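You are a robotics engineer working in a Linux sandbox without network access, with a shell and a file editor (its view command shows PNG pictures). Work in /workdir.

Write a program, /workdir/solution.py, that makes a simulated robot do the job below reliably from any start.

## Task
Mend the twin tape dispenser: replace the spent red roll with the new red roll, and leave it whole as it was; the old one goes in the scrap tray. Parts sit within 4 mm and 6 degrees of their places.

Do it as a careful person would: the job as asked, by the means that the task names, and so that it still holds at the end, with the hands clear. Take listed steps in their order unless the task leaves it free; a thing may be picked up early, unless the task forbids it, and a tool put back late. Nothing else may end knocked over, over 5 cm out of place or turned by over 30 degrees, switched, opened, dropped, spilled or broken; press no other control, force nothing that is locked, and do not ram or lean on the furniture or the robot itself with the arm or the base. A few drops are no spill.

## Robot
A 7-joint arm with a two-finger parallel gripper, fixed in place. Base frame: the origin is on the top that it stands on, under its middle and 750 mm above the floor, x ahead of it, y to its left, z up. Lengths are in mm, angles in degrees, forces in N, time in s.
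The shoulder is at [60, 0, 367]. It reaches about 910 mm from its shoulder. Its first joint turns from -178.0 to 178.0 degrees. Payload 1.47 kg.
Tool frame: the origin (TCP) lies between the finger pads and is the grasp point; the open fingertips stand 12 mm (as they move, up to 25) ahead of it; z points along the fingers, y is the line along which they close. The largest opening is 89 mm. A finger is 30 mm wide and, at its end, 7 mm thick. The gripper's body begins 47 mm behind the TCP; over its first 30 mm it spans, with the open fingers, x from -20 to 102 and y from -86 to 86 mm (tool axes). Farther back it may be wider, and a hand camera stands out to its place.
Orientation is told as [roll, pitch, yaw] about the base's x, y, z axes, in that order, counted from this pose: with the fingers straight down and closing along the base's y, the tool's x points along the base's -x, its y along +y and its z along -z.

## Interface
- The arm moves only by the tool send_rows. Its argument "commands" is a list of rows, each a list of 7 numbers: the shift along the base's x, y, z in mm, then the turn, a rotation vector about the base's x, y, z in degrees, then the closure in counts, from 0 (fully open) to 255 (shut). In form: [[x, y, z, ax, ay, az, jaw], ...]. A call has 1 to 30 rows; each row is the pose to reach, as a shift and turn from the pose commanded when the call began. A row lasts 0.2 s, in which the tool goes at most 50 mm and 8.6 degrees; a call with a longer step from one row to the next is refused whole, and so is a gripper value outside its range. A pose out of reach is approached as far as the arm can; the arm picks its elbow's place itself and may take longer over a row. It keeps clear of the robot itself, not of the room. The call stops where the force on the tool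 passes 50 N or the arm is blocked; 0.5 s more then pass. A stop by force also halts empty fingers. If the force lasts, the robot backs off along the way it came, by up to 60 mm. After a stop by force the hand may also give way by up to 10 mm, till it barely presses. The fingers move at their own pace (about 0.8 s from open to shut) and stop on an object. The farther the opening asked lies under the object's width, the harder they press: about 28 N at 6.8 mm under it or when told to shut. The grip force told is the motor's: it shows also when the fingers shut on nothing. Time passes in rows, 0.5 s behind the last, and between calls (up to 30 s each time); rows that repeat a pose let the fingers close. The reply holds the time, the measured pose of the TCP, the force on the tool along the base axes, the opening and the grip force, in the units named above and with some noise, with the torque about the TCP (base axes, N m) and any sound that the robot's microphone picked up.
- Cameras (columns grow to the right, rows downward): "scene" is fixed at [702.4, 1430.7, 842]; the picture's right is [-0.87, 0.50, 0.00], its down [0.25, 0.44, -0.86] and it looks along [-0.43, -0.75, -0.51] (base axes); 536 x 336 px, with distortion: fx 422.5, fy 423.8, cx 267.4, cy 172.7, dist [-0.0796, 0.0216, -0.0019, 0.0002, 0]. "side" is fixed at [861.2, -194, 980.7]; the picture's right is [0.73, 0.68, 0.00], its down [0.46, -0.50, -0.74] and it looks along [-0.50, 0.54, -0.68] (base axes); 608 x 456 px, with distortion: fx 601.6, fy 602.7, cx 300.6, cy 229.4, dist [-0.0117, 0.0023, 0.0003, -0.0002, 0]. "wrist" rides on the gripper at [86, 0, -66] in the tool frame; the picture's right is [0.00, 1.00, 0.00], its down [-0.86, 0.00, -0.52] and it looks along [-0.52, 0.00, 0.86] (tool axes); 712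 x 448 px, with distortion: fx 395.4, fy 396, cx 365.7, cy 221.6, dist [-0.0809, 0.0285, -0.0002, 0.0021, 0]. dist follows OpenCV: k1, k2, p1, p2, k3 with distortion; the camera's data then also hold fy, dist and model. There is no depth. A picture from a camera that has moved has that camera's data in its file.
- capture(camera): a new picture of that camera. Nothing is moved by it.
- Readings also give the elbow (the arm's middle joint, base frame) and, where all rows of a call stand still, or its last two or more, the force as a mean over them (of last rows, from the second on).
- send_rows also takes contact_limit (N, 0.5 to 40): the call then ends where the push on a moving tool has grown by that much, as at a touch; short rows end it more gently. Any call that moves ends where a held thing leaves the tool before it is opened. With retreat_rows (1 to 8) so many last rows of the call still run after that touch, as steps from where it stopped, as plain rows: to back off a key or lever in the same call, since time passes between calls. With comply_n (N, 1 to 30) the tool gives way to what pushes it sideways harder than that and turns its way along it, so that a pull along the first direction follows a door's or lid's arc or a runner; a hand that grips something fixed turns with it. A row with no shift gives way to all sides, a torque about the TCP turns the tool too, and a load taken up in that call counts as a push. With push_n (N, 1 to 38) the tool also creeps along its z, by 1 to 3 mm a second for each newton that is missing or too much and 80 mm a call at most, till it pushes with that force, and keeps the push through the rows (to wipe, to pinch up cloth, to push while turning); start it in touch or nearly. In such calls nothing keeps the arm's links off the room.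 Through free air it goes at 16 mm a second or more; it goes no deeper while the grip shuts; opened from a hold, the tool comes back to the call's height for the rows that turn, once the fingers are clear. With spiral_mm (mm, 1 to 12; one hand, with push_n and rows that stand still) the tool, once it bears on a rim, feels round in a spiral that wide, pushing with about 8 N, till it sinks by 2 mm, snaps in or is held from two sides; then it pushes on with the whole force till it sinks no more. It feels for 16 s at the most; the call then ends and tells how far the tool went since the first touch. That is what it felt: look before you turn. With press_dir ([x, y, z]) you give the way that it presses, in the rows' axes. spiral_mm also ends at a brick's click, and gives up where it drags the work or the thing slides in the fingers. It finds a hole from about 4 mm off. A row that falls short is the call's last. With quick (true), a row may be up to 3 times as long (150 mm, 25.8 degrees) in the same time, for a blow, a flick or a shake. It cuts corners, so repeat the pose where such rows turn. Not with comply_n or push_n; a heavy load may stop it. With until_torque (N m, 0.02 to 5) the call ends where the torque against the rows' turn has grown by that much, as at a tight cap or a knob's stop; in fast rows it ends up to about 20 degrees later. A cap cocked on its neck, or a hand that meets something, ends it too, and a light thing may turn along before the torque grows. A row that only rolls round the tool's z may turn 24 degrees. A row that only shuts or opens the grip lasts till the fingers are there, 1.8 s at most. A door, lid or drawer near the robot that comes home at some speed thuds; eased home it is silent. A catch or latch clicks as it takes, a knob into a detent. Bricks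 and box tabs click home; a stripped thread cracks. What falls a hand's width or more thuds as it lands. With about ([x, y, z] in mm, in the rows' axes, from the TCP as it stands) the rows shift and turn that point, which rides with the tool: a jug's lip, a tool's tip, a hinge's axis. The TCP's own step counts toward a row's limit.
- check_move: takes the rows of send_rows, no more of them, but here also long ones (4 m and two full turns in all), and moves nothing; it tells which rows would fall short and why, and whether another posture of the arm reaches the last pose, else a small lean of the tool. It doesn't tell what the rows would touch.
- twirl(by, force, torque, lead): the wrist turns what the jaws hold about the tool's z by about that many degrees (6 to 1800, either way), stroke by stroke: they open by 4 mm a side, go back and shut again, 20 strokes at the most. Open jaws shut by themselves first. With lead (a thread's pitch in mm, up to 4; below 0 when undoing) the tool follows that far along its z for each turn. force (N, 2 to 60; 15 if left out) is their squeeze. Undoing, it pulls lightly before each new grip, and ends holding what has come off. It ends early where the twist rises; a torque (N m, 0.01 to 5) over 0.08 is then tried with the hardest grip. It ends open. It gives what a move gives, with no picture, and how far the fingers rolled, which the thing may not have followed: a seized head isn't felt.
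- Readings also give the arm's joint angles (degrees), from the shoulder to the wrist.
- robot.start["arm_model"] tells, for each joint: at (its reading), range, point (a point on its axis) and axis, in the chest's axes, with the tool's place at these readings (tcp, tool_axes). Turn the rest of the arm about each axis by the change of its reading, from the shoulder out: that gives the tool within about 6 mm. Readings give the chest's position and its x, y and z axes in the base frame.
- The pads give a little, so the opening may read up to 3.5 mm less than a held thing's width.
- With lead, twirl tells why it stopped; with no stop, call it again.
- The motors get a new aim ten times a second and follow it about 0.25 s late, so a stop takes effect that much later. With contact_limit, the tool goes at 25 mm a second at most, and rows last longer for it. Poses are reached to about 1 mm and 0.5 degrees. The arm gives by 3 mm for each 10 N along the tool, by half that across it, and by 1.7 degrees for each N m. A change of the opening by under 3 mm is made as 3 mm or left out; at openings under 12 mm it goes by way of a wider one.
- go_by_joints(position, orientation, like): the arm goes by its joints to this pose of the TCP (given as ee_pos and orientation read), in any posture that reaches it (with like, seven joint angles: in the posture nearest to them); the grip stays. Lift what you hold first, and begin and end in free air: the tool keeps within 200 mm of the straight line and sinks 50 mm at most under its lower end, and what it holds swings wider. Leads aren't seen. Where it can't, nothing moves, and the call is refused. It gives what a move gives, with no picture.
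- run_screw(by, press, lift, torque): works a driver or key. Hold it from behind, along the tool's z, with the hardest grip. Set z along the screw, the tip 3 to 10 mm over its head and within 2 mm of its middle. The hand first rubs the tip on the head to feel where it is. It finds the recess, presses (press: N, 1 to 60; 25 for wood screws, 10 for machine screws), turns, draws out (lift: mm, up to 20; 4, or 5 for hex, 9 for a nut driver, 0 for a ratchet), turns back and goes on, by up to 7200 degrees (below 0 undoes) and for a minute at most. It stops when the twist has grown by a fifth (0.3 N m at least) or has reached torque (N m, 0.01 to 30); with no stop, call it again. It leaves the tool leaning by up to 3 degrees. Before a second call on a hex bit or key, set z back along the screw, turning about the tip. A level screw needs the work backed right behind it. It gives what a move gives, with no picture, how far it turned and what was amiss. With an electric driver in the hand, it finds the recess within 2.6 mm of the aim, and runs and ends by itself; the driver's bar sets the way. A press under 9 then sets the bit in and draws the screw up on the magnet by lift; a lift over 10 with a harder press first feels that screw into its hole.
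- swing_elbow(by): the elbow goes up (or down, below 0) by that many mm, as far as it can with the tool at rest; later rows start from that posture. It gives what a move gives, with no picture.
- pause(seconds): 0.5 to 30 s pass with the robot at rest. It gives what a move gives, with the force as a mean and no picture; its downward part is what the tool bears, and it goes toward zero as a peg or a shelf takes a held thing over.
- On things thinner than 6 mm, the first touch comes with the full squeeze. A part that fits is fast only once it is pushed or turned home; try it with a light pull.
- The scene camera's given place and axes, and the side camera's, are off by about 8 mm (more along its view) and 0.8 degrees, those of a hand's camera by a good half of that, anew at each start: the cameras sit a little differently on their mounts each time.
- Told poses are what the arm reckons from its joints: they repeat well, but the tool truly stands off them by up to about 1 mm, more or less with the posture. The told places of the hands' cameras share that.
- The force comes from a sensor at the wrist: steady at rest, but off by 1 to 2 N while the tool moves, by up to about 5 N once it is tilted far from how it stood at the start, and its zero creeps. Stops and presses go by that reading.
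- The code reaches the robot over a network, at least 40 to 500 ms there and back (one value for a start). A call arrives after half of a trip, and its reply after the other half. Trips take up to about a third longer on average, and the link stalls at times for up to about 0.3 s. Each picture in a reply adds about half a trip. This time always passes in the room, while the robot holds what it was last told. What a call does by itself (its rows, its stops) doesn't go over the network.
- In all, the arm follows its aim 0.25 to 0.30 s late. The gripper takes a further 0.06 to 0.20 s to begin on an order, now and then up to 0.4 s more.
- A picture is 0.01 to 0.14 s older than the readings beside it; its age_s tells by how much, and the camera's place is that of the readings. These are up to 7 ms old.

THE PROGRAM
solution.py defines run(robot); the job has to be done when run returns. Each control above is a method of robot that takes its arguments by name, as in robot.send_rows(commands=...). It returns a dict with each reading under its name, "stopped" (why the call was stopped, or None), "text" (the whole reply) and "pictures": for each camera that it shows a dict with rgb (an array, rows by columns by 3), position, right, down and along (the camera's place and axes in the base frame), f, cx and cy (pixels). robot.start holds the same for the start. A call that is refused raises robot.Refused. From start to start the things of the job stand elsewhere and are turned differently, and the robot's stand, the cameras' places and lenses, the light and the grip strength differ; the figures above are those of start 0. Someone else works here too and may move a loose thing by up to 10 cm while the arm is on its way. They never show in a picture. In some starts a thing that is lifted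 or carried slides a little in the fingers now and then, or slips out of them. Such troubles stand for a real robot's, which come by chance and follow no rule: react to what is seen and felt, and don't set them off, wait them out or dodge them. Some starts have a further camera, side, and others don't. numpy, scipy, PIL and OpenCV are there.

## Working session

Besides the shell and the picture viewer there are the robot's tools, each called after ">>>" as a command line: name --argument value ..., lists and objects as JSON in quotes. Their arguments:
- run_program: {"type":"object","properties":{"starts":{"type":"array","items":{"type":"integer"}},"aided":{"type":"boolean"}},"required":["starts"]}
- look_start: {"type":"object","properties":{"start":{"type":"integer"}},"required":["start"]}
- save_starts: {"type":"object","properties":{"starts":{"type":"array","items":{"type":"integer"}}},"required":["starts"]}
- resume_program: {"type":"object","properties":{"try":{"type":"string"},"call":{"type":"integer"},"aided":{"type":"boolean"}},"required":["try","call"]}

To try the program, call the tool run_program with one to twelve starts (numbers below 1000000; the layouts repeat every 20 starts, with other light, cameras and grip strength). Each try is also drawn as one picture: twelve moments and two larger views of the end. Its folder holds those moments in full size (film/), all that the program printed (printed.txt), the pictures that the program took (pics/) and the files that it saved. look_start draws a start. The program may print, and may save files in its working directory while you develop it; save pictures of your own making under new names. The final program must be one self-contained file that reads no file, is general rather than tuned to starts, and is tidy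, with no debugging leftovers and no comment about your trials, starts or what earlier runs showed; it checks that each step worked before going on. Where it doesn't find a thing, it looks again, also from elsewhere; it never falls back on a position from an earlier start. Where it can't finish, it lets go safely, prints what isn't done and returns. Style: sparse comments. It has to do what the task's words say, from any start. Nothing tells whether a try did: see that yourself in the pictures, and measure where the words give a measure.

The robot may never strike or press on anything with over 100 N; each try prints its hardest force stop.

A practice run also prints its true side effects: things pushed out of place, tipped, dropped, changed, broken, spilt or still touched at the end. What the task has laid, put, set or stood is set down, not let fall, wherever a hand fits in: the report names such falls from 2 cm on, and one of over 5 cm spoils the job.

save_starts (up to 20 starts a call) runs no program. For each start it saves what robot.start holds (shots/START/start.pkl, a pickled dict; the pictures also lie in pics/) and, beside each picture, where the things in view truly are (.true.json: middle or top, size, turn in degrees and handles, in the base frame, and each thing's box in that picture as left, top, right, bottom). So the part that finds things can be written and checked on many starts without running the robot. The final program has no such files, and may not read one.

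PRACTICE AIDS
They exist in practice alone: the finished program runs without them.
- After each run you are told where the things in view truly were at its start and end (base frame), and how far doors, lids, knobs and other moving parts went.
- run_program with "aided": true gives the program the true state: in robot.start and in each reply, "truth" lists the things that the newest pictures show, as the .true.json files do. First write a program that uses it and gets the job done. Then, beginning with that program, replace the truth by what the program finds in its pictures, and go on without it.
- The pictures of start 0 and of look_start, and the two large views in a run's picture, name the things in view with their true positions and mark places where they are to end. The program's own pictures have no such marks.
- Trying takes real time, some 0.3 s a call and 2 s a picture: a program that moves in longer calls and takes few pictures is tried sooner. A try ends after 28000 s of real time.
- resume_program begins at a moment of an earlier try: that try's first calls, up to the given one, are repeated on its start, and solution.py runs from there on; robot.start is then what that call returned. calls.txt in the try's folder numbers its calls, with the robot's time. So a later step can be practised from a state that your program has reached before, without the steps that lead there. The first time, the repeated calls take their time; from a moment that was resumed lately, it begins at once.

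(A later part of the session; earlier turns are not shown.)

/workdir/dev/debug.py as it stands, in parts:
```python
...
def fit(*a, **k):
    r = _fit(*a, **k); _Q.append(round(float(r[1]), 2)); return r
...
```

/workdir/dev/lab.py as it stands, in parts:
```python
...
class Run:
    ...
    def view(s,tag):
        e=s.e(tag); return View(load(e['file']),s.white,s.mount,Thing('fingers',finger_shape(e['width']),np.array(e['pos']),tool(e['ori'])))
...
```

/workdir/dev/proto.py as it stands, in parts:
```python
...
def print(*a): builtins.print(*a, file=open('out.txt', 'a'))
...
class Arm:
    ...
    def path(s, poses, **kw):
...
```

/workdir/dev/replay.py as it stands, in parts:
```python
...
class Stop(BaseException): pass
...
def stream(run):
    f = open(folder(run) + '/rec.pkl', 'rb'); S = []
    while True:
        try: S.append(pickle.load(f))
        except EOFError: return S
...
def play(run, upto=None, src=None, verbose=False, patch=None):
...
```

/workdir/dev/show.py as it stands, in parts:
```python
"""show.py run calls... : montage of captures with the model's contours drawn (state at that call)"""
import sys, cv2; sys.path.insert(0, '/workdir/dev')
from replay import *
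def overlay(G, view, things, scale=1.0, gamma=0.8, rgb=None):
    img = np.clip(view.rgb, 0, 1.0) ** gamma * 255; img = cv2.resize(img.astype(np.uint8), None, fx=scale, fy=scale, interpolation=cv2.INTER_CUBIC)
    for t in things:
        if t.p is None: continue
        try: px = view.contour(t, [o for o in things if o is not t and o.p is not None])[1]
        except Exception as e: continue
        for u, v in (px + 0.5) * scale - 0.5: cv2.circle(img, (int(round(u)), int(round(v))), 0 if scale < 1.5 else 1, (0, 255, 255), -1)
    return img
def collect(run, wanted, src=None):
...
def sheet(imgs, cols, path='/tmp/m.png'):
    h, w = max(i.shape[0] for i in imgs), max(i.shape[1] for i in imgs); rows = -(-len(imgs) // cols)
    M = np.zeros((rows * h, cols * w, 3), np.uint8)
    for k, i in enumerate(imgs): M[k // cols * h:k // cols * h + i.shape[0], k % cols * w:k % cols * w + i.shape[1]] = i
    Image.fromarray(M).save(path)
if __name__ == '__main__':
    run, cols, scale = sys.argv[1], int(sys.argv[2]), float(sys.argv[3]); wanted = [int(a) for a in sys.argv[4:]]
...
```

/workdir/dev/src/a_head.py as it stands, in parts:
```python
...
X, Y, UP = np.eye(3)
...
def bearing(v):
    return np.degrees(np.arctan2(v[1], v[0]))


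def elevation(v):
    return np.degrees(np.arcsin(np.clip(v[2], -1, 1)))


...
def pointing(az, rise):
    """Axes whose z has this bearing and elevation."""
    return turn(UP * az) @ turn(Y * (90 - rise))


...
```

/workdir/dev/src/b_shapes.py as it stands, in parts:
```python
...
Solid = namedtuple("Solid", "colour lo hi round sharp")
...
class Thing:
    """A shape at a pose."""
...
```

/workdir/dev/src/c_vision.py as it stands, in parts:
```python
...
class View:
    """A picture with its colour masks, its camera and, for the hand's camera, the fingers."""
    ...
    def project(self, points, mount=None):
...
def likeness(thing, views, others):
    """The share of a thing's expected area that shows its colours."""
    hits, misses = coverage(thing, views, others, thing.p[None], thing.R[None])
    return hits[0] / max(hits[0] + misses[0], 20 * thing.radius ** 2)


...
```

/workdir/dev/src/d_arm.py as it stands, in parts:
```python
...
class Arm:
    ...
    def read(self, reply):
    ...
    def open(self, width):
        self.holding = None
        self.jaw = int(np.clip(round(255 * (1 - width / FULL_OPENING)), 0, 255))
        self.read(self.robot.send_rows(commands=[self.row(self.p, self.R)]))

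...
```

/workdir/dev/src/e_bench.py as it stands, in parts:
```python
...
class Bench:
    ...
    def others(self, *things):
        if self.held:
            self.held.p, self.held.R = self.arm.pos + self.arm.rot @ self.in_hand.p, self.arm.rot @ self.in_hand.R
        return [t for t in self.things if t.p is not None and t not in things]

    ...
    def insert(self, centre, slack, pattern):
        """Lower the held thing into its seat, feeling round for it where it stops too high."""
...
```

```bash
cd /workdir && python3 dev/sum.py 037 2>&1 | cut -c1-220 | head -150
```

```text
== 037_start141
  survey_be  22 31.6 spot True new roll at [-129.4 -16. 23.9] rise 80 err [0.1 2.9 3.9] tilt 0 [0.92, 0.97, 1.0, 1.0]
  park_clip  62 95.1 check_hold [-1.9 0. 36.2] clip at [300.3 -60.8 58.9] rise -0 err [-0.7 -2.4 2.9] tilt 90 [0.76, 0.76, 0.29]
  refit_hoo  268 454.6 feel True short [-0.3 0.4 14.3] f [ 0. -0.3 0.1]
  refit_hoo  271 458.6 feel True short [ 0.1 0.6 13.7] f [ 0.1 -0.3 0.5]
  refit_hoo  274 463.0 feel True short [ 0.1 -0.3 10.9] f [ 0.2 -0.7 0.7]
  refit_hoo  277 467.1 feel True short [ 0.4 0.7 10.6] f [-0.5 1.6 0.6]
  refit_hoo  280 470.7 feel True short [ 0.1 0.2 14.5] f [0. 0.7 0.5]
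  refit_hoo  283 474.7 feel True short [-0.4 0.4 13.9] f [-0.3 0. 0.4]
  refit_hoo  286 478.5 feel True short [ 0.2 -0.8 14.3] f [-0.1 0.2 0.2]
  refit_hoo  289 482.4 feel True short [ 0.3 1. 14. ] f [-0.3 0.3 0.8]
  refit_hoo  292 486.2 feel True short [ 0.1 -0.8 13.9] f [-0.3 0.3 0.1]
  refit_hoo  295 490.1 feel True short [-0.1 0.6 14.4] f [0.1 0.4 0.5]
  refit_hoo  298 494.1 feel True short [ 0.7 -0.1 12.5] f [-0.2 -0.8 0. ]
  refit_hoo  301 498.1 feel True short [ 0.5 0.9 11.7] f [-0.1 2.2 0.4]
  refit_hoo !! TROUBLE 302 499.1 the hood does not go in ['refit_hood', 'click_in', 'insert']
  refit_hoo  325 538.3 check_hold [ 0.4 -0. 24.2] hood at [ -0.3 20. 164.2] rise 90 err [-0.7 -0.3 -0.1] tilt 0 [0.44, 0.44, 0.44] SLID [ 0. -0. 5.5]
== 037_start142
  survey_be  22 28.3 spot True new roll at [-190.1 19.7 16. ] rise -75 err [-1.2 1. -0. ] tilt 15 [0.92, 0.94, 0.98, 0.98]
  survey_be  26 32.1 spot True new roll at [-189.2 19.1 16.2] rise -75 err [-0.3 0.3 0.2] tilt 15 [0.98, 0.98, 0.97, 0.97]
  free_spoo  99 151.1 take [-5.2 -0. 19.4] spent roll at [160.4 -9.9 32.8] rise 0 err [0.2 3. 0.8] tilt 90 w 36.8 [0.7]
  free_spoo  105 160.4 check_hold [-2.5 -0. 17.1] spent roll at [162.1 47.8 76.6] rise 89 err [-0.3 -0.3 1.6] tilt 180 [0.68, 0.58, 0.39] SLID [ 2.7 0. -2.3]
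  free_spoo !! TROUBLE 109 170.4 the spent roll does not come off the spool ['free_spool']
  fit_spool  143 226.9 spot True new roll at [-189.2 19.2 16.2] rise -75 err [-0.5 -0.2 0.2] tilt 15 [0.69, 0.37, 0.95, 0.95]
  fit_spool  167 266.0 spot True spool at [163.6 45.3 38. ] rise 90 err [ 0.2 -1.8 0. ] tilt 171 [1.0, 1.0, 0.98, 0.88]
  fit_spool  183 293.4 feel True short [-0.1 0.7 14.8] f [ 0.3 -0.3 0. ]
  fit_spool  186 296.9 feel True short [ 0.4 0.1 14.9] f [ 0.4 -0.3 0. ]
  fit_spool  189 300.4 feel True short [-0.2 -0.1 14.7] f [ 0.1 -0.2 0.2]
  fit_spool  192 303.9 feel True short [ 0.4 0.1 15. ] f [ 0.3 0.2 -0.2]
  fit_spool !! TROUBLE 193 304.8 the spool does not go in ['fit_spool', 'insert']
  fit_spool  208 329.2 spot True spool at [167.9 43.8 38. ] rise 90 err [ 4.5 -2.3 2. ] tilt 155 [0.99, 1.0, 0.89, 0.69]
  fit_spool  215 340.5 take [-0.2 0. 29.8] spool at [167.7 43.8 38. ] rise 90 err [ 4.3 -2.4 2. ] tilt 155 w 30.1 [0.61]
  fit_spool  219 345.2 check_hold [-0.2 -0. 29.4] spool at [-37.2 22.7 129. ] rise 90 err [4.4 0.8 3. ] tilt 156 [0.31, 0.29, 0.29]
  fit_spool  224 355.7 feel True short [-0. 0.1 18.2] f [ 0.2 -0.4 0.6]
  fit_spool  227 359.2 feel True short [-0.5 -0.7 17.9] f [ 0.5 -0.2 -0.5]
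  fit_spool  230 362.3 feel True short [ 0.1 0.8 23.6] f [0.5 0. 0.8]
  fit_spool  233 365.9 feel True short [ 0.3 0.2 24.2] f [-0.1 0.4 0.9]
  fit_spool !! TROUBLE 234 367.0 the spool does not go in ['fit_spool', 'insert']
  fit_spool  244 384.1 spot True new roll at [-39.4 18.7 72. ] rise 65 err [ 1.3 -0.2 1. ] tilt 32 [0.29, 0.29, 0.99, 0.96]
  fit_spool  268 417.6 spot True spool at [164.9 45. 37.5] rise 72 err [ 1.5 -2.1 1.5] tilt 155 [1.0, 0.78, 0.97, 0.95]
== 037_start144
  survey_be  23 31.1 spot True new roll at [-40.7 118. 17.2] rise -72 err [-0. -0. -0.8] tilt 19 [0.98, 0.68, 1.0, 1.0]
  survey_be  27 35.3 spot True new roll at [-40.3 117.9 17.5] rise -71 err [ 0.3 -0.2 -0.5] tilt 19 [1.0, 1.0, 0.98, 0.97]
  fit_spool  118 190.3 spot True new roll at [-39.4 117.6 17.7] rise -71 err [ 0.1 -0.5 -0.3] tilt 19 [0.66, 0.45, 0.93, 0.93]
  fit_spool  143 231.0 spot True spool at [164.2 48.9 37.6] rise 73 err [0.8 1.4 1.6] tilt 156 [0.99, 0.86, 0.95, 0.76]
  fit_spool  161 265.1 feel True short [-0.1 0.2 14. ] f [-0.1 0.1 0.5]
== 037_start145
  survey_be  23 27.1 spot True new roll at [-34.4 17.2 84.2] rise -12 err [114.3 77.6 64.2] tilt 0 [0.77, 0.67, 0.15, 0.36]
  refit_hoo  276 393.2 feel True short [-0.1 0.6 7.2] f [-0.5 0.2 0.6]
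  refit_hoo  279 396.5 feel True short [-0.2 0.5 7.2] f [-0.4 -0.1 0.3]
  refit_hoo  282 400.0 feel True short [ 0.3 -0.3 3.8] f [-0.4 -1.1 0.3]
== 037_start147
  survey_be  22 26.4 spot True new roll at [-33.2 18.4 83.9] rise 13 err [111. 78.5 63.9] tilt 0 [0.91, 1.0, 0.65, 0.75]
  park_clip  67 90.7 check_hold [-4.2 -0. 40.7] clip at [303.5 -61.8 55.4] rise -0 err [ 3.3 0.7 -2.6] tilt 90 [0.44, 0.47, 0.41] SLID [-1.9 -0. 4.5]
  fit_spool  143 208.8 spot True spool at [169.7 43.7 38. ] rise 90 err [ 4.6 -1.8 2. ] tilt 155 [1.0, 1.0, 0.93, 0.75]
  fit_spool  150 219.1 take [-0.5 0. 30. ] spool at [170.1 44.1 38. ] rise 90 err [ 5. -1.4 2. ] tilt 155 w 30.4 [0.71]
  fit_spool  154 223.8 check_hold [-0.5 -0. 28.7] spool at [-36.3 23.3 130.3] rise 90 err [ 4.9 -1.4 3.3] tilt 155 [0.31, 0.29, 0.07]
  fit_spool  159 232.2 feel True short [-0.1 -0.1 36.2] f [-0.3 -0.1 0.6]
  fit_spool  162 235.6 feel True short [-0.3 0.2 35.6] f [ 0. -0.3 0.5]
  fit_spool  165 239.1 feel True short [ 0.4 -0. 35.1] f [ 0. -0.1 0.2]
  fit_spool  168 242.7 feel True short [ 0.4 -0.1 34.7] f [-0.1 0. 0.2]
  fit_spool !! TROUBLE 169 243.6 the spool does not go in ['fit_spool', 'insert']
  fit_spool  182 259.9 spot True spool at [161.8 -35.7 27.5] rise 9 err [-0.5 -1.2 0.5] tilt 99 [0.27, 0.55, 0.36, 0.76]
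  fit_spool  186 276.0 spot True spool at [162.3 -35.3 27.6] rise 10 err [ 0.1 -0.8 0.6] tilt 99 [0.76, 0.83, 0.84, 0.82]
  fit_spool !! TROUBLE 186 276.0 there is no room to take the spool ['fit_spool', 'take', 'choose']
  fit_spool  194 286.5 spot True spool at [162.3 -35.3 27.6] rise 10 err [ 0.1 -0.8 0.6] tilt 99 [0.99, 0.99, 0.86, 0.86]
  fit_spool !! TROUBLE 194 286.5 there is no room to take the spool ['fit_spool', 'take', 'choose']
  fit_spool  202 297.2 spot True spool at [162.4 -35.3 27.5] rise 10 err [ 0.2 -0.9 0.5] tilt 99 [1.0, 0.83, 0.83, 0.84]
  fit_spool !! TROUBLE 202 297.2 there is no room to take the spool ['fit_spool', 'take', 'choose']
  fit_spool  210 306.8 spot True spool at [162.4 -35.2 27.6] rise 10 err [ 0.2 -0.8 0.6] tilt 99 [1.0, 0.79, 0.81, 0.8]
  fit_spool !! TROUBLE 210 306.8 there is no room to take the spool ['fit_spool', 'take', 'choose']
  fit_spool  218 317.1 spot True spool at [162.4 -35.5 27.6] rise 10 err [ 0.2 -1. 0.6] tilt 99 [0.99, 1.0, 0.84, 0.82]
  fit_spool !! TROUBLE 218 317.1 there is no room to take the spool ['fit_spool', 'take', 'choose']
== 037_start149
  survey_be  23 32.8 spot False [0.91, 1.0, 0.96, 0.4]
  park_clip  65 102.5 check_hold [-4. -0. 37.] clip at [299.8 -60.1 58. ] rise 0 err [-0.8 0.2 3. ] tilt 90 [0.68, 0.68, 0.42]
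  refit_hoo  266 461.8 feel True short [-0.2 -0.4 8. ] f [-0.1 -0.1 0.4]
  refit_hoo  269 465.7 feel True short [0.1 0.3 8.2] f [-0.3 -0.7 0.8]
  refit_hoo  272 469.9 feel True short [ 0.6 -0.1 5.5] f [-0.1 -1.2 0.2]
== 037_start150
  survey_be  23 32.5 spot True new roll at [-65. 116.8 17.6] rise 71 err [-0.2 -1.4 -0.4] tilt 19 [1.0, 0.51, 0.95, 0.96]
  survey_be  27 36.7 spot True new roll at [-64.5 117.5 17.6] rise 71 err [ 0.3 -0.7 -0.4] tilt 19 [0.95, 0.96, 0.97, 0.96]
  free_spoo !! TROUBLE 82 128.3 the part slipped out of the fingers ['free_spool', 'bring_to_stand', 'stand_in_tray', 'lower_onto', 'travel', 'move', 'read', 'halt']
  free_spoo  84 131.6 ['stopped in row 1: the held thing left the tool; the commanded pose is now the measured one'] [-0.2, 0.4, -0.3]
  free_spoo  89 137.7 spot True spent roll at [-29.9 17.5 61.2] rise 13 err [-0.2 1.1 -1.8] tilt 100 [0.99, 0.83, 0.11, 0.77]
  free_spoo  102 160.8 check_hold [-10.8 0. 20.8] spent roll at [163. -17.9 67.1] rise 0 err [ 0.3 -3.9 8.1] tilt 71 [0.11, 0.13, 0.07]
  free_spoo !! TROUBLE 104 166.1 there is something in the way in the tray ['free_spool', 'bring_to_stand', 'stand_in_tray']
  fit_spool  163 265.4 spot True new roll at [-61.3 118. 17.6] rise 71 err [ 0.6 -0.3 -0.4] tilt 19 [0.77, 0.81, 0.95, 0.95]
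  fit_spool  188 306.6 spot True spool at [166.3 46.1 37.8] rise 76 err [2.5 1.1 1.8] tilt 156 [0.99, 0.84, 0.91, 0.66]
  fit_spool  199 323.6 check_hold [-16.3 0. 33.1] spool at [-37.7 22.6 124.8] rise 90 err [ 0.9 0.8 -1.2] tilt 169 [0.4, 0.44, 0.45] SLID [-3.6 0. 3.5]
  fit_spool  219 357.1 press False
  fit_spool !! TROUBLE 224 360.9 the spool does not click into the new roll ['fit_spool']
== 037_start151
  park_clip  66 90.2 check_hold [-3.3 -0. 40.5] clip at [303.2 -63.3 55.7] rise -0 err [ 2.7 0.6 -4.3] tilt 90 [0.47, 0.47, 0.47] SLID [-1.9 -0. 4.4]
  refit_hoo  276 429.2 feel True short [-0.1 0.1 8.4] f [-0.5 0.1 0.5]
  refit_hoo  279 432.9 feel True short [-0.5 0.4 7.3] f [ 0.1 0.7 -0.9]
  refit_hoo  282 436.6 feel True short [ 0.2 -0.2 5. ] f [-0.3 -0.2 0.4]
== 037_start152
  survey_be  23 31.1 spot True new roll at [-189.8 -18.5 15.9] rise -75 err [ 0.4 -0.3 -0.1] tilt 15 [0.91, 1.0, 0.98, 0.98]
  survey_be  27 35.2 spot True new roll at [-190.2 -18.2 16.1] rise -75 err [0. 0.1 0.1] tilt 15 [0.98, 0.98, 0.97, 0.96]
  fit_spool  118 192.1 spot True new roll at [-190.1 -20.4 16.1] rise -75 err [-0.1 0.4 0.1] tilt 15 [0.74, 0.75, 0.96, 0.96]
== 037_start154
```

```bash
cd /workdir && du -sh runs/037_start147 dev/data; df -h . | tail -1; for s in 141 142 144 145 147 149 150 151 152 154; do cp -r runs/037_start$s dev/data/; done; du -sh dev/data; grep -n -A28 "^FREE_SPOOL" runs/037_start147/out.txt | cut -c1-200; grep -h "spot True spool" runs/03[67]*/out.txt | cut -c1-160
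```

```text
27M	runs/037_start147
145M	dev/data
/dev/vda        252G  2.7G   79G   4% /
453M	dev/data
23:FREE_SPOOL 71 99.6
24-   74 105.6 check_dispenser True .] rise 90 err [0.1 0.1 0. ] tilt 0 [1.0]
25-   75 105.6 choose az 0 lean 0 then [180   0]
26-   79 111.7 check_dispenser True rise 90 err [ 0.4 -0.3  0. ] tilt 0 [0.79]
27-   82 117.5 take [ 0.  -0.  14.7] spent roll at [-31.  20.  54.] rise 0 err [ 0.2 -0.6  0. ] tilt 90 w 36.7 [0.79]
28-   87 125.9 check_hold [ 0.1 -0.1 13.7] spent roll at [162.5 -15.4  67.8] rise 0 err [0.1 0.1 0.8] tilt 90 [1.0, 0.79, 0.84]
29-   89 131.8 feel True short [ 0.1  0.7 13.4] f [ 0.1 -0.4  0.8]
30-   96 141.4 spot True spent roll at [162.  -15.3  32.3] rise 0 err [-0.4  0.1  0.3] tilt 90 [0.79, 0.84, 0.95, 0.93]
31-   97 141.4 choose az -90 lean -38 then None
32-   103 150.3 take [-5.5  0.  20.3] spent roll at [162.3 -14.5  32.6] rise 0 err [-0.1  1.   0.6] tilt 90 w 36.7 [0.82]
33-   109 159.3 check_hold [-4.4 -0.  19. ] spent roll at [162.9  45.7  74.4] rise 90 err [-0.2 -0.8  1.4] tilt 179 [0.93, 0.82, 0.75]
34-       111 165.5 ['heard: pop'] [0.0, 0.1, 0.2]
35-   111 165.5 feel True short [ 0.4  0.9 12.4] f [0.  0.1 0.2]
36-   112 166.4 press True spent roll at [163.1  45.4  38.2] rise 90
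37-   113 169.2 feel True short [-0.2  0.4  3.9] f [0.2 0.  0.9]
38-FIT_SPOOL 115 171.8
39-   120 177.6 spot True new roll at [-144.1  -59.8   19.6] rise 90 err [-0.  -0.5 -0.4] tilt 0 [0.82, 0.75, 0.96, 0.95]
40-   121 177.6 choose az -13 lean 0 then [90.  0.]
41-   127 188.6 take [ 0.2  0.  16.1] new roll at [-143.6  -59.2   19.6] rise 90 err [ 0.5  0.  -0.4] tilt 0 w 53.6 [0.94]
42-   131 193.2 check_hold [ 0.8 -0.1 15.2] new roll at [-35.1  22.  109.6] rise 90 err [ 1.1 -0.6  0.6] tilt 0 [0.95, 0.94, 0.93]
43-   133 199.8 feel True short [-0.1  0.1 12.7] f [-0.2 -0.4  0.9]
44-   139 205.2 spot True new roll at [-36.1  22.8  73.6] rise 90 err [ 0.  -0.8 -0.4] tilt 0 [0.94, 0.93, 1.0, 1.0]
45-   143 208.8 spot True spool at [169.7  43.7  38. ] rise 90 err [ 4.6 -1.8  2. ] tilt 155 [1.0, 1.0, 0.93, 0.75]
46-   144 208.8 choose az 0 lean 0 then [90.  0.]
47-   150 219.1 take [-0.5  0.  30. ] spool at [170.1  44.1  38. ] rise 90 err [ 5.  -1.4  2. ] tilt 155 w 30.4 [0.71]
48-   154 223.8 check_hold [-0.5 -0.  28.7] spool at [-36.3  23.3 130.3] rise 90 err [ 4.9 -1.4  3.3] tilt 155 [0.31, 0.29, 0.07]
49-   156 228.6 feel True short [ 0.3  0.3 36.8] f [-0.1 -0.3  0.6]
50-   159 232.2 feel True short [-0.1 -0.1 36.2] f [-0.3 -0.1  0.6]
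51-   162 235.6 feel True short [-0.3  0.2 35.6] f [ 0.  -0.3  0.5]
   139 236.6 spot True spool at [162.8  47.   38. ] rise 90 err [-0.5  0.3 -0. ] tilt 172 [0.99, 1.0, 0.87, 0.88]
   138 219.0 spot True spool at [163.9  44.   38. ] rise 90 err [-0.  -0.2 -0. ] tilt 175 [1.0, 1.0, 0.98, 0.97]
   139 204.9 spot True spool at [165.1  45.6  38. ] rise 90 err [ 0.8 -0.6  0. ] tilt 173 [1.0, 1.0, 0.99, 0.94]
   141 211.1 spot True spool at [163.6  46.6  38. ] rise 90 err [ 0.1  0.2 -0. ] tilt 177 [0.98, 0.98, 0.99, 0.97]
   138 227.2 spot True spool at [159.8  50.   38. ] rise 90 err [-1.1 -0.8  0. ] tilt 177 [0.99, 0.99, 0.91, 0.95]
   167 266.0 spot True spool at [163.6  45.3  38. ] rise 90 err [ 0.2 -1.8  0. ] tilt 171 [1.0, 1.0, 0.98, 0.88]
   208 329.2 spot True spool at [167.9  43.8  38. ] rise 90 err [ 4.5 -2.3  2. ] tilt 155 [0.99, 1.0, 0.89, 0.69]
   268 417.6 spot True spool at [164.9  45.   37.5] rise 72 err [ 1.5 -2.1  1.5] tilt 155 [1.0, 0.78, 0.97, 0.95]
   143 231.0 spot True spool at [164.2  48.9  37.6] rise 73 err [0.8 1.4 1.6] tilt 156 [0.99, 0.86, 0.95, 0.76]
   144 200.4 spot True spool at [163.   47.3  38. ] rise 90 err [0.6 0.8 0. ] tilt 177 [0.99, 0.99, 0.99, 0.98]
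   143 208.8 spot True spool at [169.7  43.7  38. ] rise 90 err [ 4.6 -1.8  2. ] tilt 155 [1.0, 1.0, 0.93, 0.75]
   182 259.9 spot True spool at [161.8 -35.7  27.5] rise 9 err [-0.5 -1.2  0.5] tilt 99 [0.27, 0.55, 0.36, 0.76]
   186 276.0 spot True spool at [162.3 -35.3  27.6] rise 10 err [ 0.1 -0.8  0.6] tilt 99 [0.76, 0.83, 0.84, 0.82]
   194 286.5 spot True spool at [162.3 -35.3  27.6] rise 10 err [ 0.1 -0.8  0.6] tilt 99 [0.99, 0.99, 0.86, 0.86]
   202 297.2 spot True spool at [162.4 -35.3  27.5] rise 10 err [ 0.2 -0.9  0.5] tilt 99 [1.0, 0.83, 0.83, 0.84]
   210 306.8 spot True spool at [162.4 -35.2  27.6] rise 10 err [ 0.2 -0.8  0.6] tilt 99 [1.0, 0.79, 0.81, 0.8]
   218 317.1 spot True spool at [162.4 -35.5  27.6] rise 10 err [ 0.2 -1.   0.6] tilt 99 [0.99, 1.0, 0.84, 0.82]
   141 239.1 spot True spool at [164.1  47.8  38. ] rise 90 err [ 0.7 -0.3  0. ] tilt 176 [1.0, 1.0, 1.0, 0.97]
   188 306.6 spot True spool at [166.3  46.1  37.8] rise 76 err [2.5 1.1 1.8] tilt 156 [0.99, 0.84, 0.91, 0.66]
   224 360.9 spot True spool at [-34.4  20.9  75. ] rise 88 err [ 0.2 -0.8 -0. ] tilt 180 [0.96, 0.88, 0.89, 1.0]
   144 213.5 spot True spool at [163.8  45.2  38. ] rise 90 err [-0.2  0.9  0. ] tilt 176 [0.99, 1.0, 0.96, 0.96]
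   141 229.5 spot True spool at [163.9  47.4  38. ] rise 90 err [ 0.8  0.6 -0. ] tilt 175 [0.96, 0.95, 0.99, 0.99]
   140 225.0 spot True spool at [160.8  48.4  38. ] rise 90 err [-0.4  0.2 -0. ] tilt 175 [1.0, 1.0, 0.96, 0.96]
```

```bash
cd /workdir && python3 dev/show.py 037_start147 2 1.0 142 143 150 154 2>&1 | tail -3; python3 dev/replay.py 037_start147 96 116 | cut -c1-230
```

```text
stop: end 155
no capture at 142
no capture at 150
96 capture {'camera': 'wrist'} | None None None None  
97 check_move 2 rows -> [   0.9   33.5 -110.4   -0.2   38.    -0.5  121. ] {} | None None None None  
98 send_rows 1 rows -> [  0.   0.   0.   0.   0.   0. 117.] {} | 143.1 [228.5, 487.7, 150.3] [0.1, -0.2, 0.1] 46.8  
99 go_by_joints {'position': [242.0, 522.0, 78.0], 'orientation': [0.0, -38.0, -180.0], 'like': [59.0, 52.0, 0.0, 85.0, 34.0, 69.0, 39.0]} | 144.7 [241.1, 521.8, 78.2] [-0.2, 0.2, 0.1] 46.8  
100 capture {'camera': 'wrist'} | None None None None  
101 send_rows 1 rows -> [ -4.5   0.3   0.3   0.    0.    0.  117. ] {} | 146.0 [237.3, 521.5, 78.5] [0.1, -0.3, 0.1] 46.8  
102 send_rows 12 rows -> [ -8.7   0.4 -33.6   0.    0.    0.  117. ] {'contact_limit': 3.5} | 149.1 [228.8, 522.2, 45.2] [0.1, 0.0, 0.4] 46.8  
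103 send_rows 1 rows -> [  0.   0.   0.   0.   0.   0. 255.] {} | 150.3 [228.9, 522.2, 45.4] [0.1, 0.0, 0.6] 36.7  
104 send_rows 3 rows -> [  0.   0.  30.   0.   0.   0. 255.] {} | 151.6 [227.7, 521.3, 75.0] [-0.6, -0.2, 0.2] 36.7  
105 send_rows 1 rows -> [  0.   0.  20.   0.   0.   0. 255.] {} | 152.9 [228.3, 522.1, 95.1] [0.2, -0.1, 0.4] 36.7  
106 go_by_joints {'position': [196.0, 520.0, 95.0], 'orientation': [-46.0, 1.0, -102.0], 'like': [59.0, 45.0, 1.0, 98.0, 49.0, 65.0, -53.0]} | 155.5 [195.6, 519.2, 94.6] [0.2, -0.2, 0.1] 36.7  
107 go_by_joints {'position': [163.0, 517.0, 95.0], 'orientation': [0.0, 52.0, -25.0], 'like': [61.0, 41.0, 0.0, 109.0, 66.0, 59.0, -145.0]} | 158.2 [162.9, 516.9, 95.1] [0.1, -0.1, 0.2] 36.7  
108 send_rows 2 rows -> [  0.    0.   -5.2   0.    0.    0.  255. ] {'contact_limit': 5} | 159.3 [162.9, 516.7, 89.6] [-0.1, -0.1, 0.1] 36.7  
109 capture {'camera': 'wrist'} | None None None None  
110 send_rows 1 rows -> [ -0.3   0.2   0.    0.    0.    0.  255. ] {} | 160.6 [162.9, 516.8, 89.7] [0.0, 0.0, 0.1] 36.7  
111 send_rows 25 rows -> [  0.2   0.2 -48.5   0.    0.    0.  255. ] {'contact_limit': 3.5} | 165.5 [163.5, 517.9, 53.6] [0.0, 0.1, 0.2] 36.7 stopped in row 21: the force on the tool changed by as much  ['heard: pop']
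112 send_rows 1 rows -> [  0.   0.   0.   0.   0.   0. 255.] {} | 166.4 [163.2, 516.9, 53.4] [-0.2, -0.1, -0.1] 36.7  
113 send_rows 11 rows -> [  0.   0. -16.   0.   0.   0. 255.] {'contact_limit': 3.5} | 169.2 [163.0, 517.3, 41.3] [0.2, 0.0, 0.9] 36.7 stopped in row 11: the force on the tool changed by as much  
114 send_rows 1 rows -> [  0.   0.   0.   0.   0.   0. 127.] {} | 170.3 [163.0, 517.3, 41.3] [0.3, -0.4, 0.6] 44.9  
115 send_rows 4 rows -> [ 20.   -9.3  29.2   0.    0.    0.  127. ] {} | 171.8 [183.2, 508.1, 70.2] [0.1, 0.1, 0.4] 44.9  
116 send_rows 3 rows -> [  0.   0.  60.   0.   0.   0. 127.] {} | 173.2 [183.1, 507.4, 129.9] [0.2, 0.1, 0.5] 44.9  
```

View /tmp/m.png

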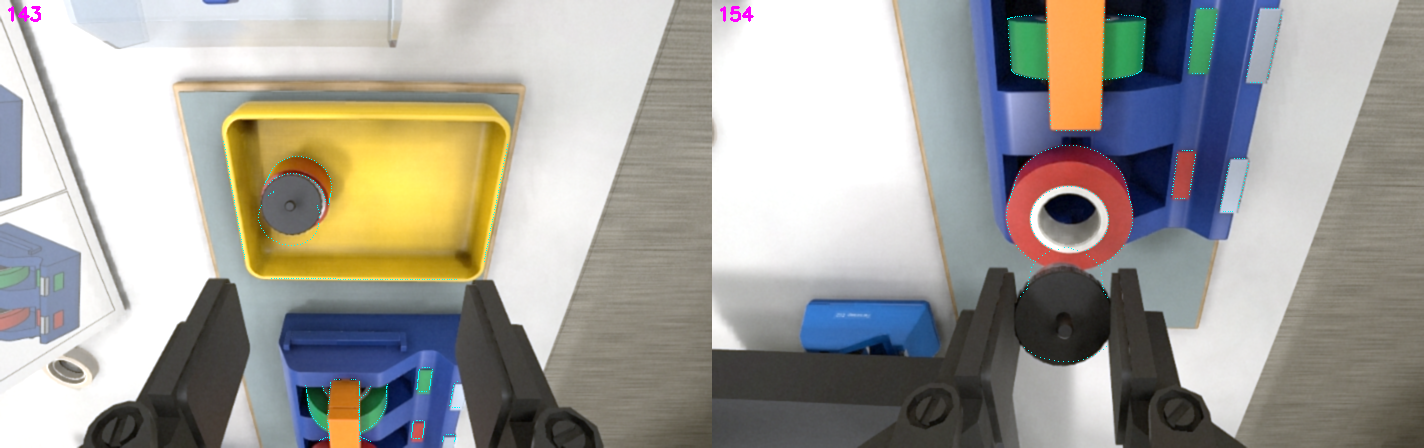

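```bash
cd /workdir && cat > dev/sp1.py <<'EOF'
import sys; sys.path.insert(0,'/workdir/dev')
from show import *
def crop(G, view, things, p, half=45, scale=4, draw=True):
    u, v = view.project(p)[0]
    img = overlay(G, view, things if draw else [], scale)
    h = half*scale; u, v = int(u*scale), int(v*scale)
    img = cv2.copyMakeBorder(img, h, h, h, h, cv2.BORDER_CONSTANT)
    u, v = np.clip(u, 0, img.shape[1]-2*h), np.clip(v, 0, img.shape[0]-2*h)
    return img[v:v+2*h, u:u+2*h]
if __name__ == '__main__':
    imgs=[]
    for run, ns in (('037_start147',[141,143,184,186]),('037_start145',[142,144]),('037_start144',[141,143])):
        G,out=collect(run,list(range(ns[0]-1,ns[-1]+1)))
        for n,(v,things) in out.items():
            sp=[t for t in things if t.name=='spool'][0]
            if n in ns or n+1 in ns and n+1 not in out:
                i=crop(G,v,things,sp.p,60,3,False).copy(); cv2.putText(i,'%s %d'%(run[-3:],n),(5,20),0,0.6,(255,0,255),2); imgs.append(i)
    sheet(imgs,4)
EOF
python3 dev/sp1.py
```

```text
stop: end 187
stop: end 145
stop: end 144
```

View /tmp/m.png

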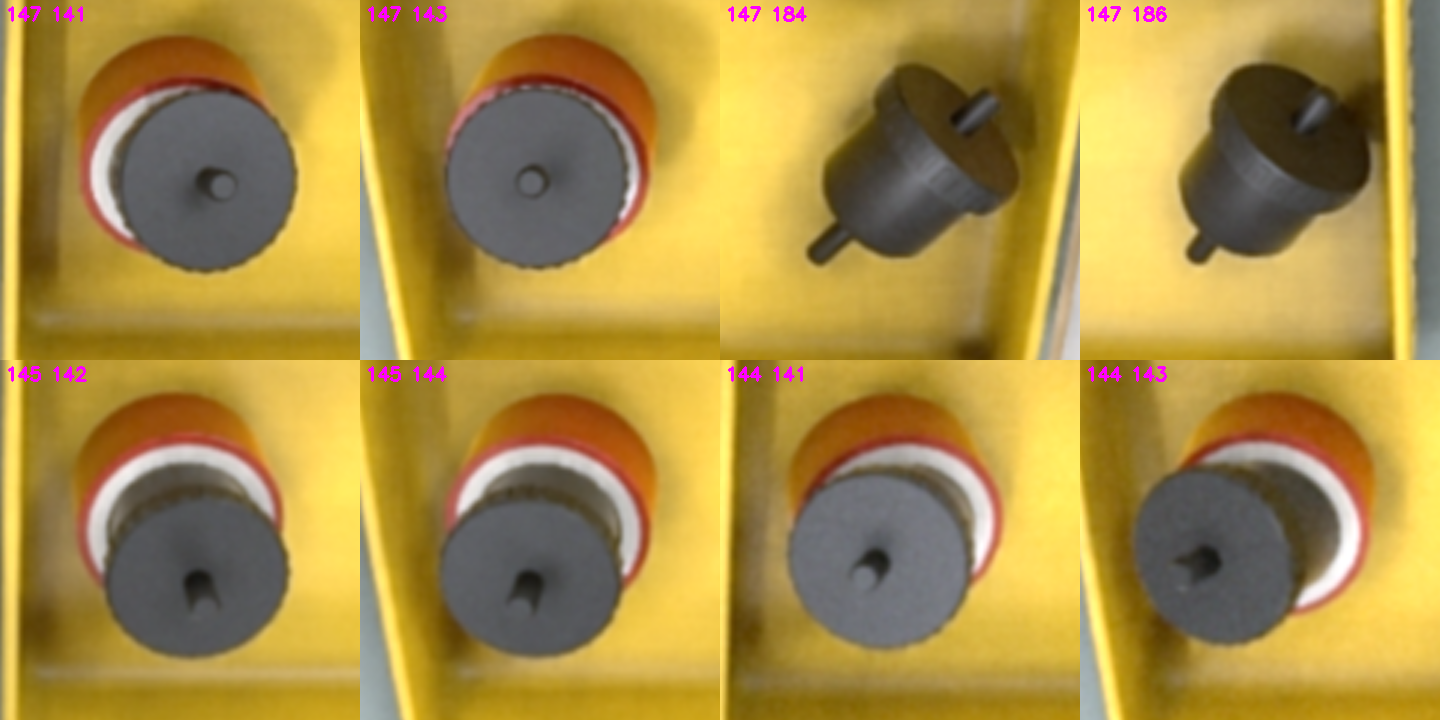

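```bash
cd /workdir && cat > dev/sp2.py <<'EOF'
import sys; sys.path.insert(0,'/workdir/dev')
from replay import *
np.set_printoptions(precision=1, suppress=True, linewidth=200)
import glob
for run in sorted(glob.glob('/workdir/runs/03[67]*')):
    run=run.split('/')[-1]; last=None
    for i,(n,k,d) in enumerate(stream(run)):
        if n=='capture' and not isinstance(d,str):
            T={t['name']:t for t in d.get('truth') or [] if 'centre' in t}
            if 'ribbed spool' in T and 'spent red roll' in T:
                s,r=T['ribbed spool'],T['spent red roll']
                off=np.array(s['centre'])-r['centre']
                if abs(r['centre'][2]-23.5)<2 and 8<off[2]<16 and np.hypot(*off[:2])<8:
                    cur=(s['tilt'],tuple(off.round(0)))
                    if cur!=last: print(run,i,'off',off,'r %.1f'%np.hypot(*off[:2]),'tilt',180-s['tilt'],r['tilt'], {k:v for k,v in s.items() if k not in('name','centre','tilt','box')})
                    last=cur
EOF
python3 dev/sp2.py | cut -c1-230
```

```text
036_start123 114 off [-1.  1. 14.] r 1.4 tilt 8 180 {'size': [30.0, 30.0, 48.0], 'yaw': 72.0, 'foot_top_z': [12.0, 64.0]}
036_start128 136 off [ 1. -1. 14.] r 1.4 tilt 5 180 {'size': [30.0, 30.0, 48.0], 'yaw': 70.0, 'foot_top_z': [12.0, 63.0]}
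036_start133 137 off [ 1.  1. 14.] r 1.4 tilt 7 180 {'size': [30.0, 30.0, 48.0], 'yaw': 161.0, 'foot_top_z': [12.0, 64.0]}
036_start135 139 off [-1.  0. 14.] r 1.0 tilt 3 180 {'size': [30.0, 30.0, 48.0], 'yaw': 161.0, 'foot_top_z': [13.0, 63.0]}
037_start141 136 off [ 0. -1. 14.] r 1.0 tilt 3 180 {'size': [30.0, 30.0, 48.0], 'yaw': 162.0, 'foot_top_z': [13.0, 63.0]}
037_start142 141 off [ 1.  1. 14.] r 1.4 tilt 9 180 {'size': [30.0, 30.0, 48.0], 'yaw': 160.0, 'foot_top_z': [11.0, 64.0]}
037_start142 202 off [ 1.  1. 12.] r 1.4 tilt 25 180 {'size': [30.0, 30.0, 48.0], 'yaw': 159.0, 'foot_top_z': [7.0, 65.0]}
037_start142 242 off [ 0.  1. 12.] r 1.0 tilt 25 180 {'size': [30.0, 30.0, 48.0], 'yaw': 159.0, 'foot_top_z': [7.0, 65.0]}
037_start144 116 off [-1.  1. 12.] r 1.4 tilt 24 180 {'size': [30.0, 30.0, 48.0], 'yaw': 162.0, 'foot_top_z': [7.0, 65.0]}
037_start145 119 off [ 0.  1. 14.] r 1.0 tilt 3 180 {'size': [30.0, 30.0, 48.0], 'yaw': 161.0, 'foot_top_z': [13.0, 63.0]}
037_start147 118 off [ 0.  1. 12.] r 1.0 tilt 25 180 {'size': [30.0, 30.0, 48.0], 'yaw': 162.0, 'foot_top_z': [7.0, 65.0]}
037_start149 139 off [ 0.  1. 14.] r 1.0 tilt 4 180 {'size': [30.0, 30.0, 48.0], 'yaw': 161.0, 'foot_top_z': [13.0, 63.0]}
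037_start150 186 off [-1.  0. 12.] r 1.0 tilt 24 180 {'size': [30.0, 30.0, 48.0], 'yaw': 161.0, 'foot_top_z': [7.0, 65.0]}
037_start151 119 off [ 0.  0. 14.] r 0.0 tilt 4 180 {'size': [30.0, 30.0, 48.0], 'yaw': 161.0, 'foot_top_z': [13.0, 63.0]}
037_start152 139 off [ 1.  1. 14.] r 1.4 tilt 5 180 {'size': [30.0, 30.0, 48.0], 'yaw': 160.0, 'foot_top_z': [13.0, 63.0]}
037_start154 115 off [ 0. -1. 14.] r 1.0 tilt 5 180 {'size': [30.0, 30.0, 48.0], 'yaw': 161.0, 'foot_top_z': [12.0, 63.0]}
```

```bash
cd /workdir && cat > dev/sp3.py <<'EOF'
import sys; sys.path.insert(0,'/workdir/dev')
from replay import *
import pickle, glob
cases=[]
for run in sorted(glob.glob('/workdir/runs/03[67]*')):
    run=run.split('/')[-1]
    def patch(G):
        spot=G['Bench'].spot
        def f(s,thing,views):
            if thing is s.spool and len(views)==2:
                T=s.robot.truth
                cases.append(dict(run=run,n=s.robot.n,views=[dict(v.__dict__, fingers=[(t.name,[tuple(x) for x in t.shape],t.p,t.R) for t in v.fingers]) for v in views],
                    things={t.name:([tuple(x) for x in t.shape],t.p.copy(),t.R.copy()) for t in s.others()},truth=T))
            return spot(s,thing,views)
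        G['Bench'].spot=f
        if run[-3:] not in('142','147','150'):
            take=G['Bench'].take
            def g(s,thing,grips):
                if thing is s.spool: raise Stop('x')
                return take(s,thing,grips)
            G['Bench'].take=g
    play(run,290 if run[-3:]!='147' else 190,patch=patch)
pickle.dump(cases,open('/workdir/dev/data/spool_cases.pkl','wb')); print(len(cases))
EOF
time python3 dev/sp3.py 2>&1 | tail -3
```

```text
stop: x
stop: x
19
real	3m35.270s
user	3m34.172s
sys	0m1.324s
```

```bash
cd /workdir && cat > dev/sp4.py <<'EOF'
import sys, pickle, glob, time; sys.path.insert(0,'/workdir/dev')
src=''.join(open(f).read() for f in sorted(glob.glob('/workdir/dev/src/*.py')))
exec(src)
np.set_printoptions(precision=1, suppress=True, linewidth=200)
def load():
    out=[]
    for c in pickle.load(open('/workdir/dev/data/spool_cases.pkl','rb')):
        views=[]
        for d in c['views']:
            v=View.__new__(View); v.__dict__.update(d); v.fingers=[Thing(n,[Solid(*x) for x in s],p,R) for n,s,p,R in d['fingers']]; views.append(v)
        things={n:Thing(n,[Solid(*x) for x in s],p,R) for n,(s,p,R) in c['things'].items()}
        out.append((c['run'],c['n'],views,things,c['truth']))
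    return out
if __name__=='__main__':
  for run,n,views,things,T in load():
    t=T['ribbed spool'][0]; sp=things['spool']; roll=things['spent roll']
    if np.linalg.norm((np.array(t['centre'])-roll.p)[:2])>8: continue
    others=[x for x in things.values() if x is not sp]
    t0=time.time()
    r,share=fit(roll,views,[x for x in things.values() if x is not roll],[3,3,0.02,.02,.02,.02],8)
    e=r.p-T['spent red roll'][0]['centre']
    print(run[-3:],n,'true',180-t['tilt'],'roll moved',r.p-roll.p,'%.2f'%share)
    for name,play,moved in (('free',[4,4,3,6,6,6],False),('tied',[0.7,0.7,1,10,10,1],True)):
        if moved: roll.p=r.p
        res=[]
        for R in [np.eye(3)]+[pointing(az,68) for az in range(0,360,60)]:
            f,share=fit(sp.moved(roll.p+UP*13.5,R),views,others,play,10 if name=='free' else 0)
            res.append((share*likeness(f,views,others),90-elevation(f.axis),bearing(f.axis),f.p-t['centre']))
        b=max(res,key=lambda r:r[0])
        print('    ',name,'best %.2f tilt %.0f az %.0f'%b[:3],b[3],' | ',' '.join('%.2f/%.0f'%r[:2] for r in res))
EOF
time python3 dev/sp4.py
```

```text
real	0m0.596s
user	0m0.607s
sys	0m0.164s
```

```bash
cd /workdir && python3 - <<'EOF'
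import sys; sys.path.insert(0,'dev')
from sp4 import *
for run,n,views,things,T in load()[:3]:
    print(run,n,T['ribbed spool'],things['spent roll'].p, T.get('spent red roll'))
EOF
```

```text
036_start123 139 [{'name': 'ribbed spool', 'centre': [440.0, -229.0, 54.0], 'size': [30.0, 30.0, 48.0], 'yaw': -64.0, 'tilt': 90, 'foot_top_z': [39.0, 69.0]}, {'name': 'ribbed spool', 'centre': [572.0, -201.0, 38.0], 'size': [30.0, 30.0, 48.0], 'yaw': 72.0, 'tilt': 172, 'foot_top_z': [12.0, 64.0]}] [ 573.3 -201.6   23.5] [{'name': 'spent red roll', 'centre': [573.0, -202.0, 24.0], 'size': [37.0, 37.0, 19.0], 'yaw': 72.0, 'tilt': 180, 'foot_top_z': [14.0, 33.0]}]
036_start128 138 [{'name': 'ribbed spool', 'centre': [390.0, 20.0, 54.0], 'size': [30.0, 30.0, 48.0], 'yaw': 89.0, 'tilt': 90, 'foot_top_z': [39.0, 69.0]}, {'name': 'ribbed spool', 'centre': [523.0, 46.0, 38.0], 'size': [30.0, 30.0, 48.0], 'yaw': 70.0, 'tilt': 175, 'foot_top_z': [12.0, 63.0]}] [522.   47.2  23.5] [{'name': 'spent red roll', 'centre': [522.0, 47.0, 24.0], 'size': [37.0, 37.0, 19.0], 'yaw': 71.0, 'tilt': 180, 'foot_top_z': [14.0, 33.0]}]
036_start133 139 [{'name': 'ribbed spool', 'centre': [230.0, 391.0, 54.0], 'size': [30.0, 30.0, 48.0], 'yaw': 179.0, 'tilt': 90, 'foot_top_z': [39.0, 69.0]}, {'name': 'ribbed spool', 'centre': [203.0, 525.0, 38.0], 'size': [30.0, 30.0, 48.0], 'yaw': 161.0, 'tilt': 173, 'foot_top_z': [12.0, 64.0]}] [201.8 524.1  23.5] [{'name': 'spent red roll', 'centre': [202.0, 524.0, 24.0], 'size': [37.0, 37.0, 19.0], 'yaw': 160.0, 'tilt': 180, 'foot_top_z': [14.0, 33.0]}]
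```

```bash
cd /workdir && sed -i "s/t=T\['ribbed spool'\]\[0\]; sp=things\['spool'\]/sp=things['spool']; t=min(T['ribbed spool'],key=lambda t:np.linalg.norm(sp.p-t['centre']))/" dev/sp4.py && time python3 dev/sp4.py
```

```text
123 139 true 8 roll moved [-0.2  0.3  0. ] 0.91
     free best 0.82 tilt 11 az 147 [ 0.4 -0.7  0.4]  |  0.79/4 0.44/18 0.55/16 0.82/11 0.78/14 0.70/13 0.55/14
     tied best 0.79 tilt 5 az 178 [0.3 0.2 0.2]  |  0.76/8 0.16/15 0.78/7 0.78/10 0.77/10 0.78/8 0.79/5
128 138 true 5 roll moved [-0.1 -0.3 -0. ] 0.86
     free best 0.87 tilt 3 az -55 [-0.7  0.1 -0.6]  |  0.87/3 0.73/19 0.69/18 0.69/12 0.66/14 0.77/13 0.86/16
     tied best 0.88 tilt 5 az -25 [-1.3  0.3 -0.9]  |  0.86/5 0.88/8 0.88/5 0.86/3 0.87/5 0.88/7 0.87/8
133 139 true 7 roll moved [ 0.6 -0.2  0. ] 0.85
     free best 0.84 tilt 4 az 48 [0.1 0.6 0.4]  |  0.84/4 0.73/12 0.78/18 0.78/20 0.66/16 0.55/15 0.61/15
     tied best 0.90 tilt 11 az 72 [-0.2 -1.3 -0.5]  |  0.88/10 0.88/11 0.88/13 0.90/11 0.88/9 0.83/6 0.86/8
135 141 true 3 roll moved [-0.1 -0.1 -0. ] 0.82
     free best 0.90 tilt 1 az -92 [-0.2  0.1 -0.2]  |  0.90/1 0.74/13 0.72/18 0.69/18 0.72/14 0.66/13 0.81/13
     tied best 0.90 tilt 3 az 135 [ 0.4 -0.3 -0.5]  |  0.89/4 0.90/1 0.90/3 0.89/5 0.87/6 0.85/7 0.89/5
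141 138 true 3 roll moved [-0.7 -1.   0. ] 0.94
     free best 0.85 tilt 1 az -51 [ 0.7 -0.5  0.7]  |  0.85/1 0.68/14 0.60/17 0.63/18 0.60/14 0.74/12 0.76/12
     tied best 0.90 tilt 2 az -2 [ 0.6 -0.6  0.3]  |  0.86/3 0.89/5 0.90/2 0.79/3 0.85/4 0.79/7 0.85/7
142 167 true 9 roll moved [ 0.8 -0.9  0. ] 0.88
     free best 0.88 tilt 5 az 47 [1.1 0.1 0.8]  |  0.88/5 0.79/12 0.83/17 0.69/22 0.49/17 0.51/14 0.57/14
     tied best 0.95 tilt 12 az 56 [ 0.3 -1.9 -0.5]  |  0.95/12 0.92/13 0.90/14 0.87/14 0.87/11 0.82/8 0.86/10
142 208 true 25 roll moved [ 1.7 -0.5  0. ] 0.76
     free best 0.90 tilt 23 az 59 [0.2 0.5 1.2]  |  0.80/6 0.76/20 0.90/23 0.79/23 0.57/16 0.37/15 0.34/18
     tied best 0.91 tilt 23 az 68 [ 0.5 -0.7  0.3]  |  0.89/26 0.88/27 0.87/29 0.86/27 0.90/25 0.91/23 0.22/30
142 268 true 25 roll moved [ 1.2 -0.2  0. ] 0.86
     free best 0.90 tilt 23 az 58 [0.9 0.6 0.8]  |  0.80/6 0.79/21 0.90/23 0.78/23 0.49/16 0.32/16 0.34/18
     tied best 0.90 tilt 27 az 59 [ 0.5 -0.7  0.7]  |  0.90/26 0.90/27 0.87/29 0.86/27 0.88/25 0.73/21 0.25/32
144 143 true 24 roll moved [ 0.  -0.4  0. ] 0.82
     free best 0.82 tilt 21 az 130 [-1.1 -1.3 -0.2]  |  0.76/6 0.36/15 0.67/21 0.82/21 0.71/21 0.55/17 0.31/16
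     tied best 0.77 tilt 25 az 139 [ 0.3 -0.9  1. ]  |  0.76/25 0.16/14 0.77/25 0.77/27 0.73/26 0.75/24 0.20/32
145 144 true 3 roll moved [ 0.4 -0.5 -0. ] 0.89
     free best 0.88 tilt 1 az 56 [-0.9  0.5  0.2]  |  0.88/1 0.78/14 0.72/18 0.70/18 0.73/14 0.68/13 0.69/12
     tied best 0.90 tilt 2 az 119 [-0.7 -0.2 -0.8]  |  0.88/5 0.89/5 0.89/7 0.90/7 0.88/5 0.90/2 0.87/2
147 143 true 25 roll moved [ 0.6 -0.3  0. ] 0.81
     free best 0.92 tilt 22 az 68 [0.3 0.5 1.3]  |  0.80/4 0.60/18 0.92/22 0.91/23 0.75/17 0.37/17 0.32/18
     tied best 0.91 tilt 28 az 83 [ 1.  -1.6  1. ]  |  0.86/26 0.81/25 0.86/28 0.91/28 0.87/25 0.11/2 0.09/19
149 141 true 4 roll moved [-0.3  0.5  0. ] 0.91
     free best 0.89 tilt 2 az 50 [0.1 0.8 0.5]  |  0.89/2 0.84/12 0.73/19 0.67/19 0.69/13 0.70/12 0.72/14
     tied best 0.91 tilt 4 az 85 [ 0.1 -0.1 -0.5]  |  0.90/5 0.90/6 0.91/8 0.90/8 0.91/4 0.86/2 0.90/4
150 188 true 24 roll moved [ 0.4  0.3 -0. ] 0.78
     free best 0.84 tilt 23 az 130 [-0.1 -0.8 -1. ]  |  0.74/6 0.41/16 0.69/22 0.84/23 0.77/22 0.55/18 0.32/18
     tied best 0.78 tilt 27 az 146 [1.3 0.3 0.7]  |  0.76/25 0.17/16 0.64/24 0.78/27 0.75/27 0.27/26 0.20/31
151 144 true 4 roll moved [-0.2 -0.3  0. ] 0.87
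     free best 0.88 tilt 1 az 134 [-0.8  0.1  0.7]  |  0.88/1 0.76/12 0.71/18 0.68/19 0.76/10 0.62/12 0.72/13
     tied best 0.91 tilt 6 az 113 [-0.2 -1.1 -0.2]  |  0.90/5 0.90/3 0.91/6 0.88/8 0.84/7 0.82/5 0.88/3
152 141 true 5 roll moved [-0.2  0.5 -0. ] 0.80
     free best 0.86 tilt 2 az 74 [-0.7 -0.1 -0.9]  |  0.86/2 0.71/16 0.78/19 0.75/20 0.75/15 0.69/13 0.72/15
     tied best 0.88 tilt 9 az 67 [-1.2 -1.  -1. ]  |  0.85/6 0.85/7 0.88/9 0.86/8 0.87/5 0.85/2 0.85/4
154 140 true 5 roll moved [-0.7 -0.7  0. ] 0.89
     free best 0.91 tilt 3 az -69 [-0.4 -0.2 -0. ]  |  0.91/3 0.79/13 0.59/17 0.50/19 0.61/14 0.79/11 0.83/11
     tied best 0.88 tilt 6 az -56 [-0.7  0.3  0.1]  |  0.86/6 0.88/6 0.80/3 0.73/2 0.85/6 0.86/8 0.85/9
real	0m45.452s
user	0m45.471s
sys	0m0.164s
```

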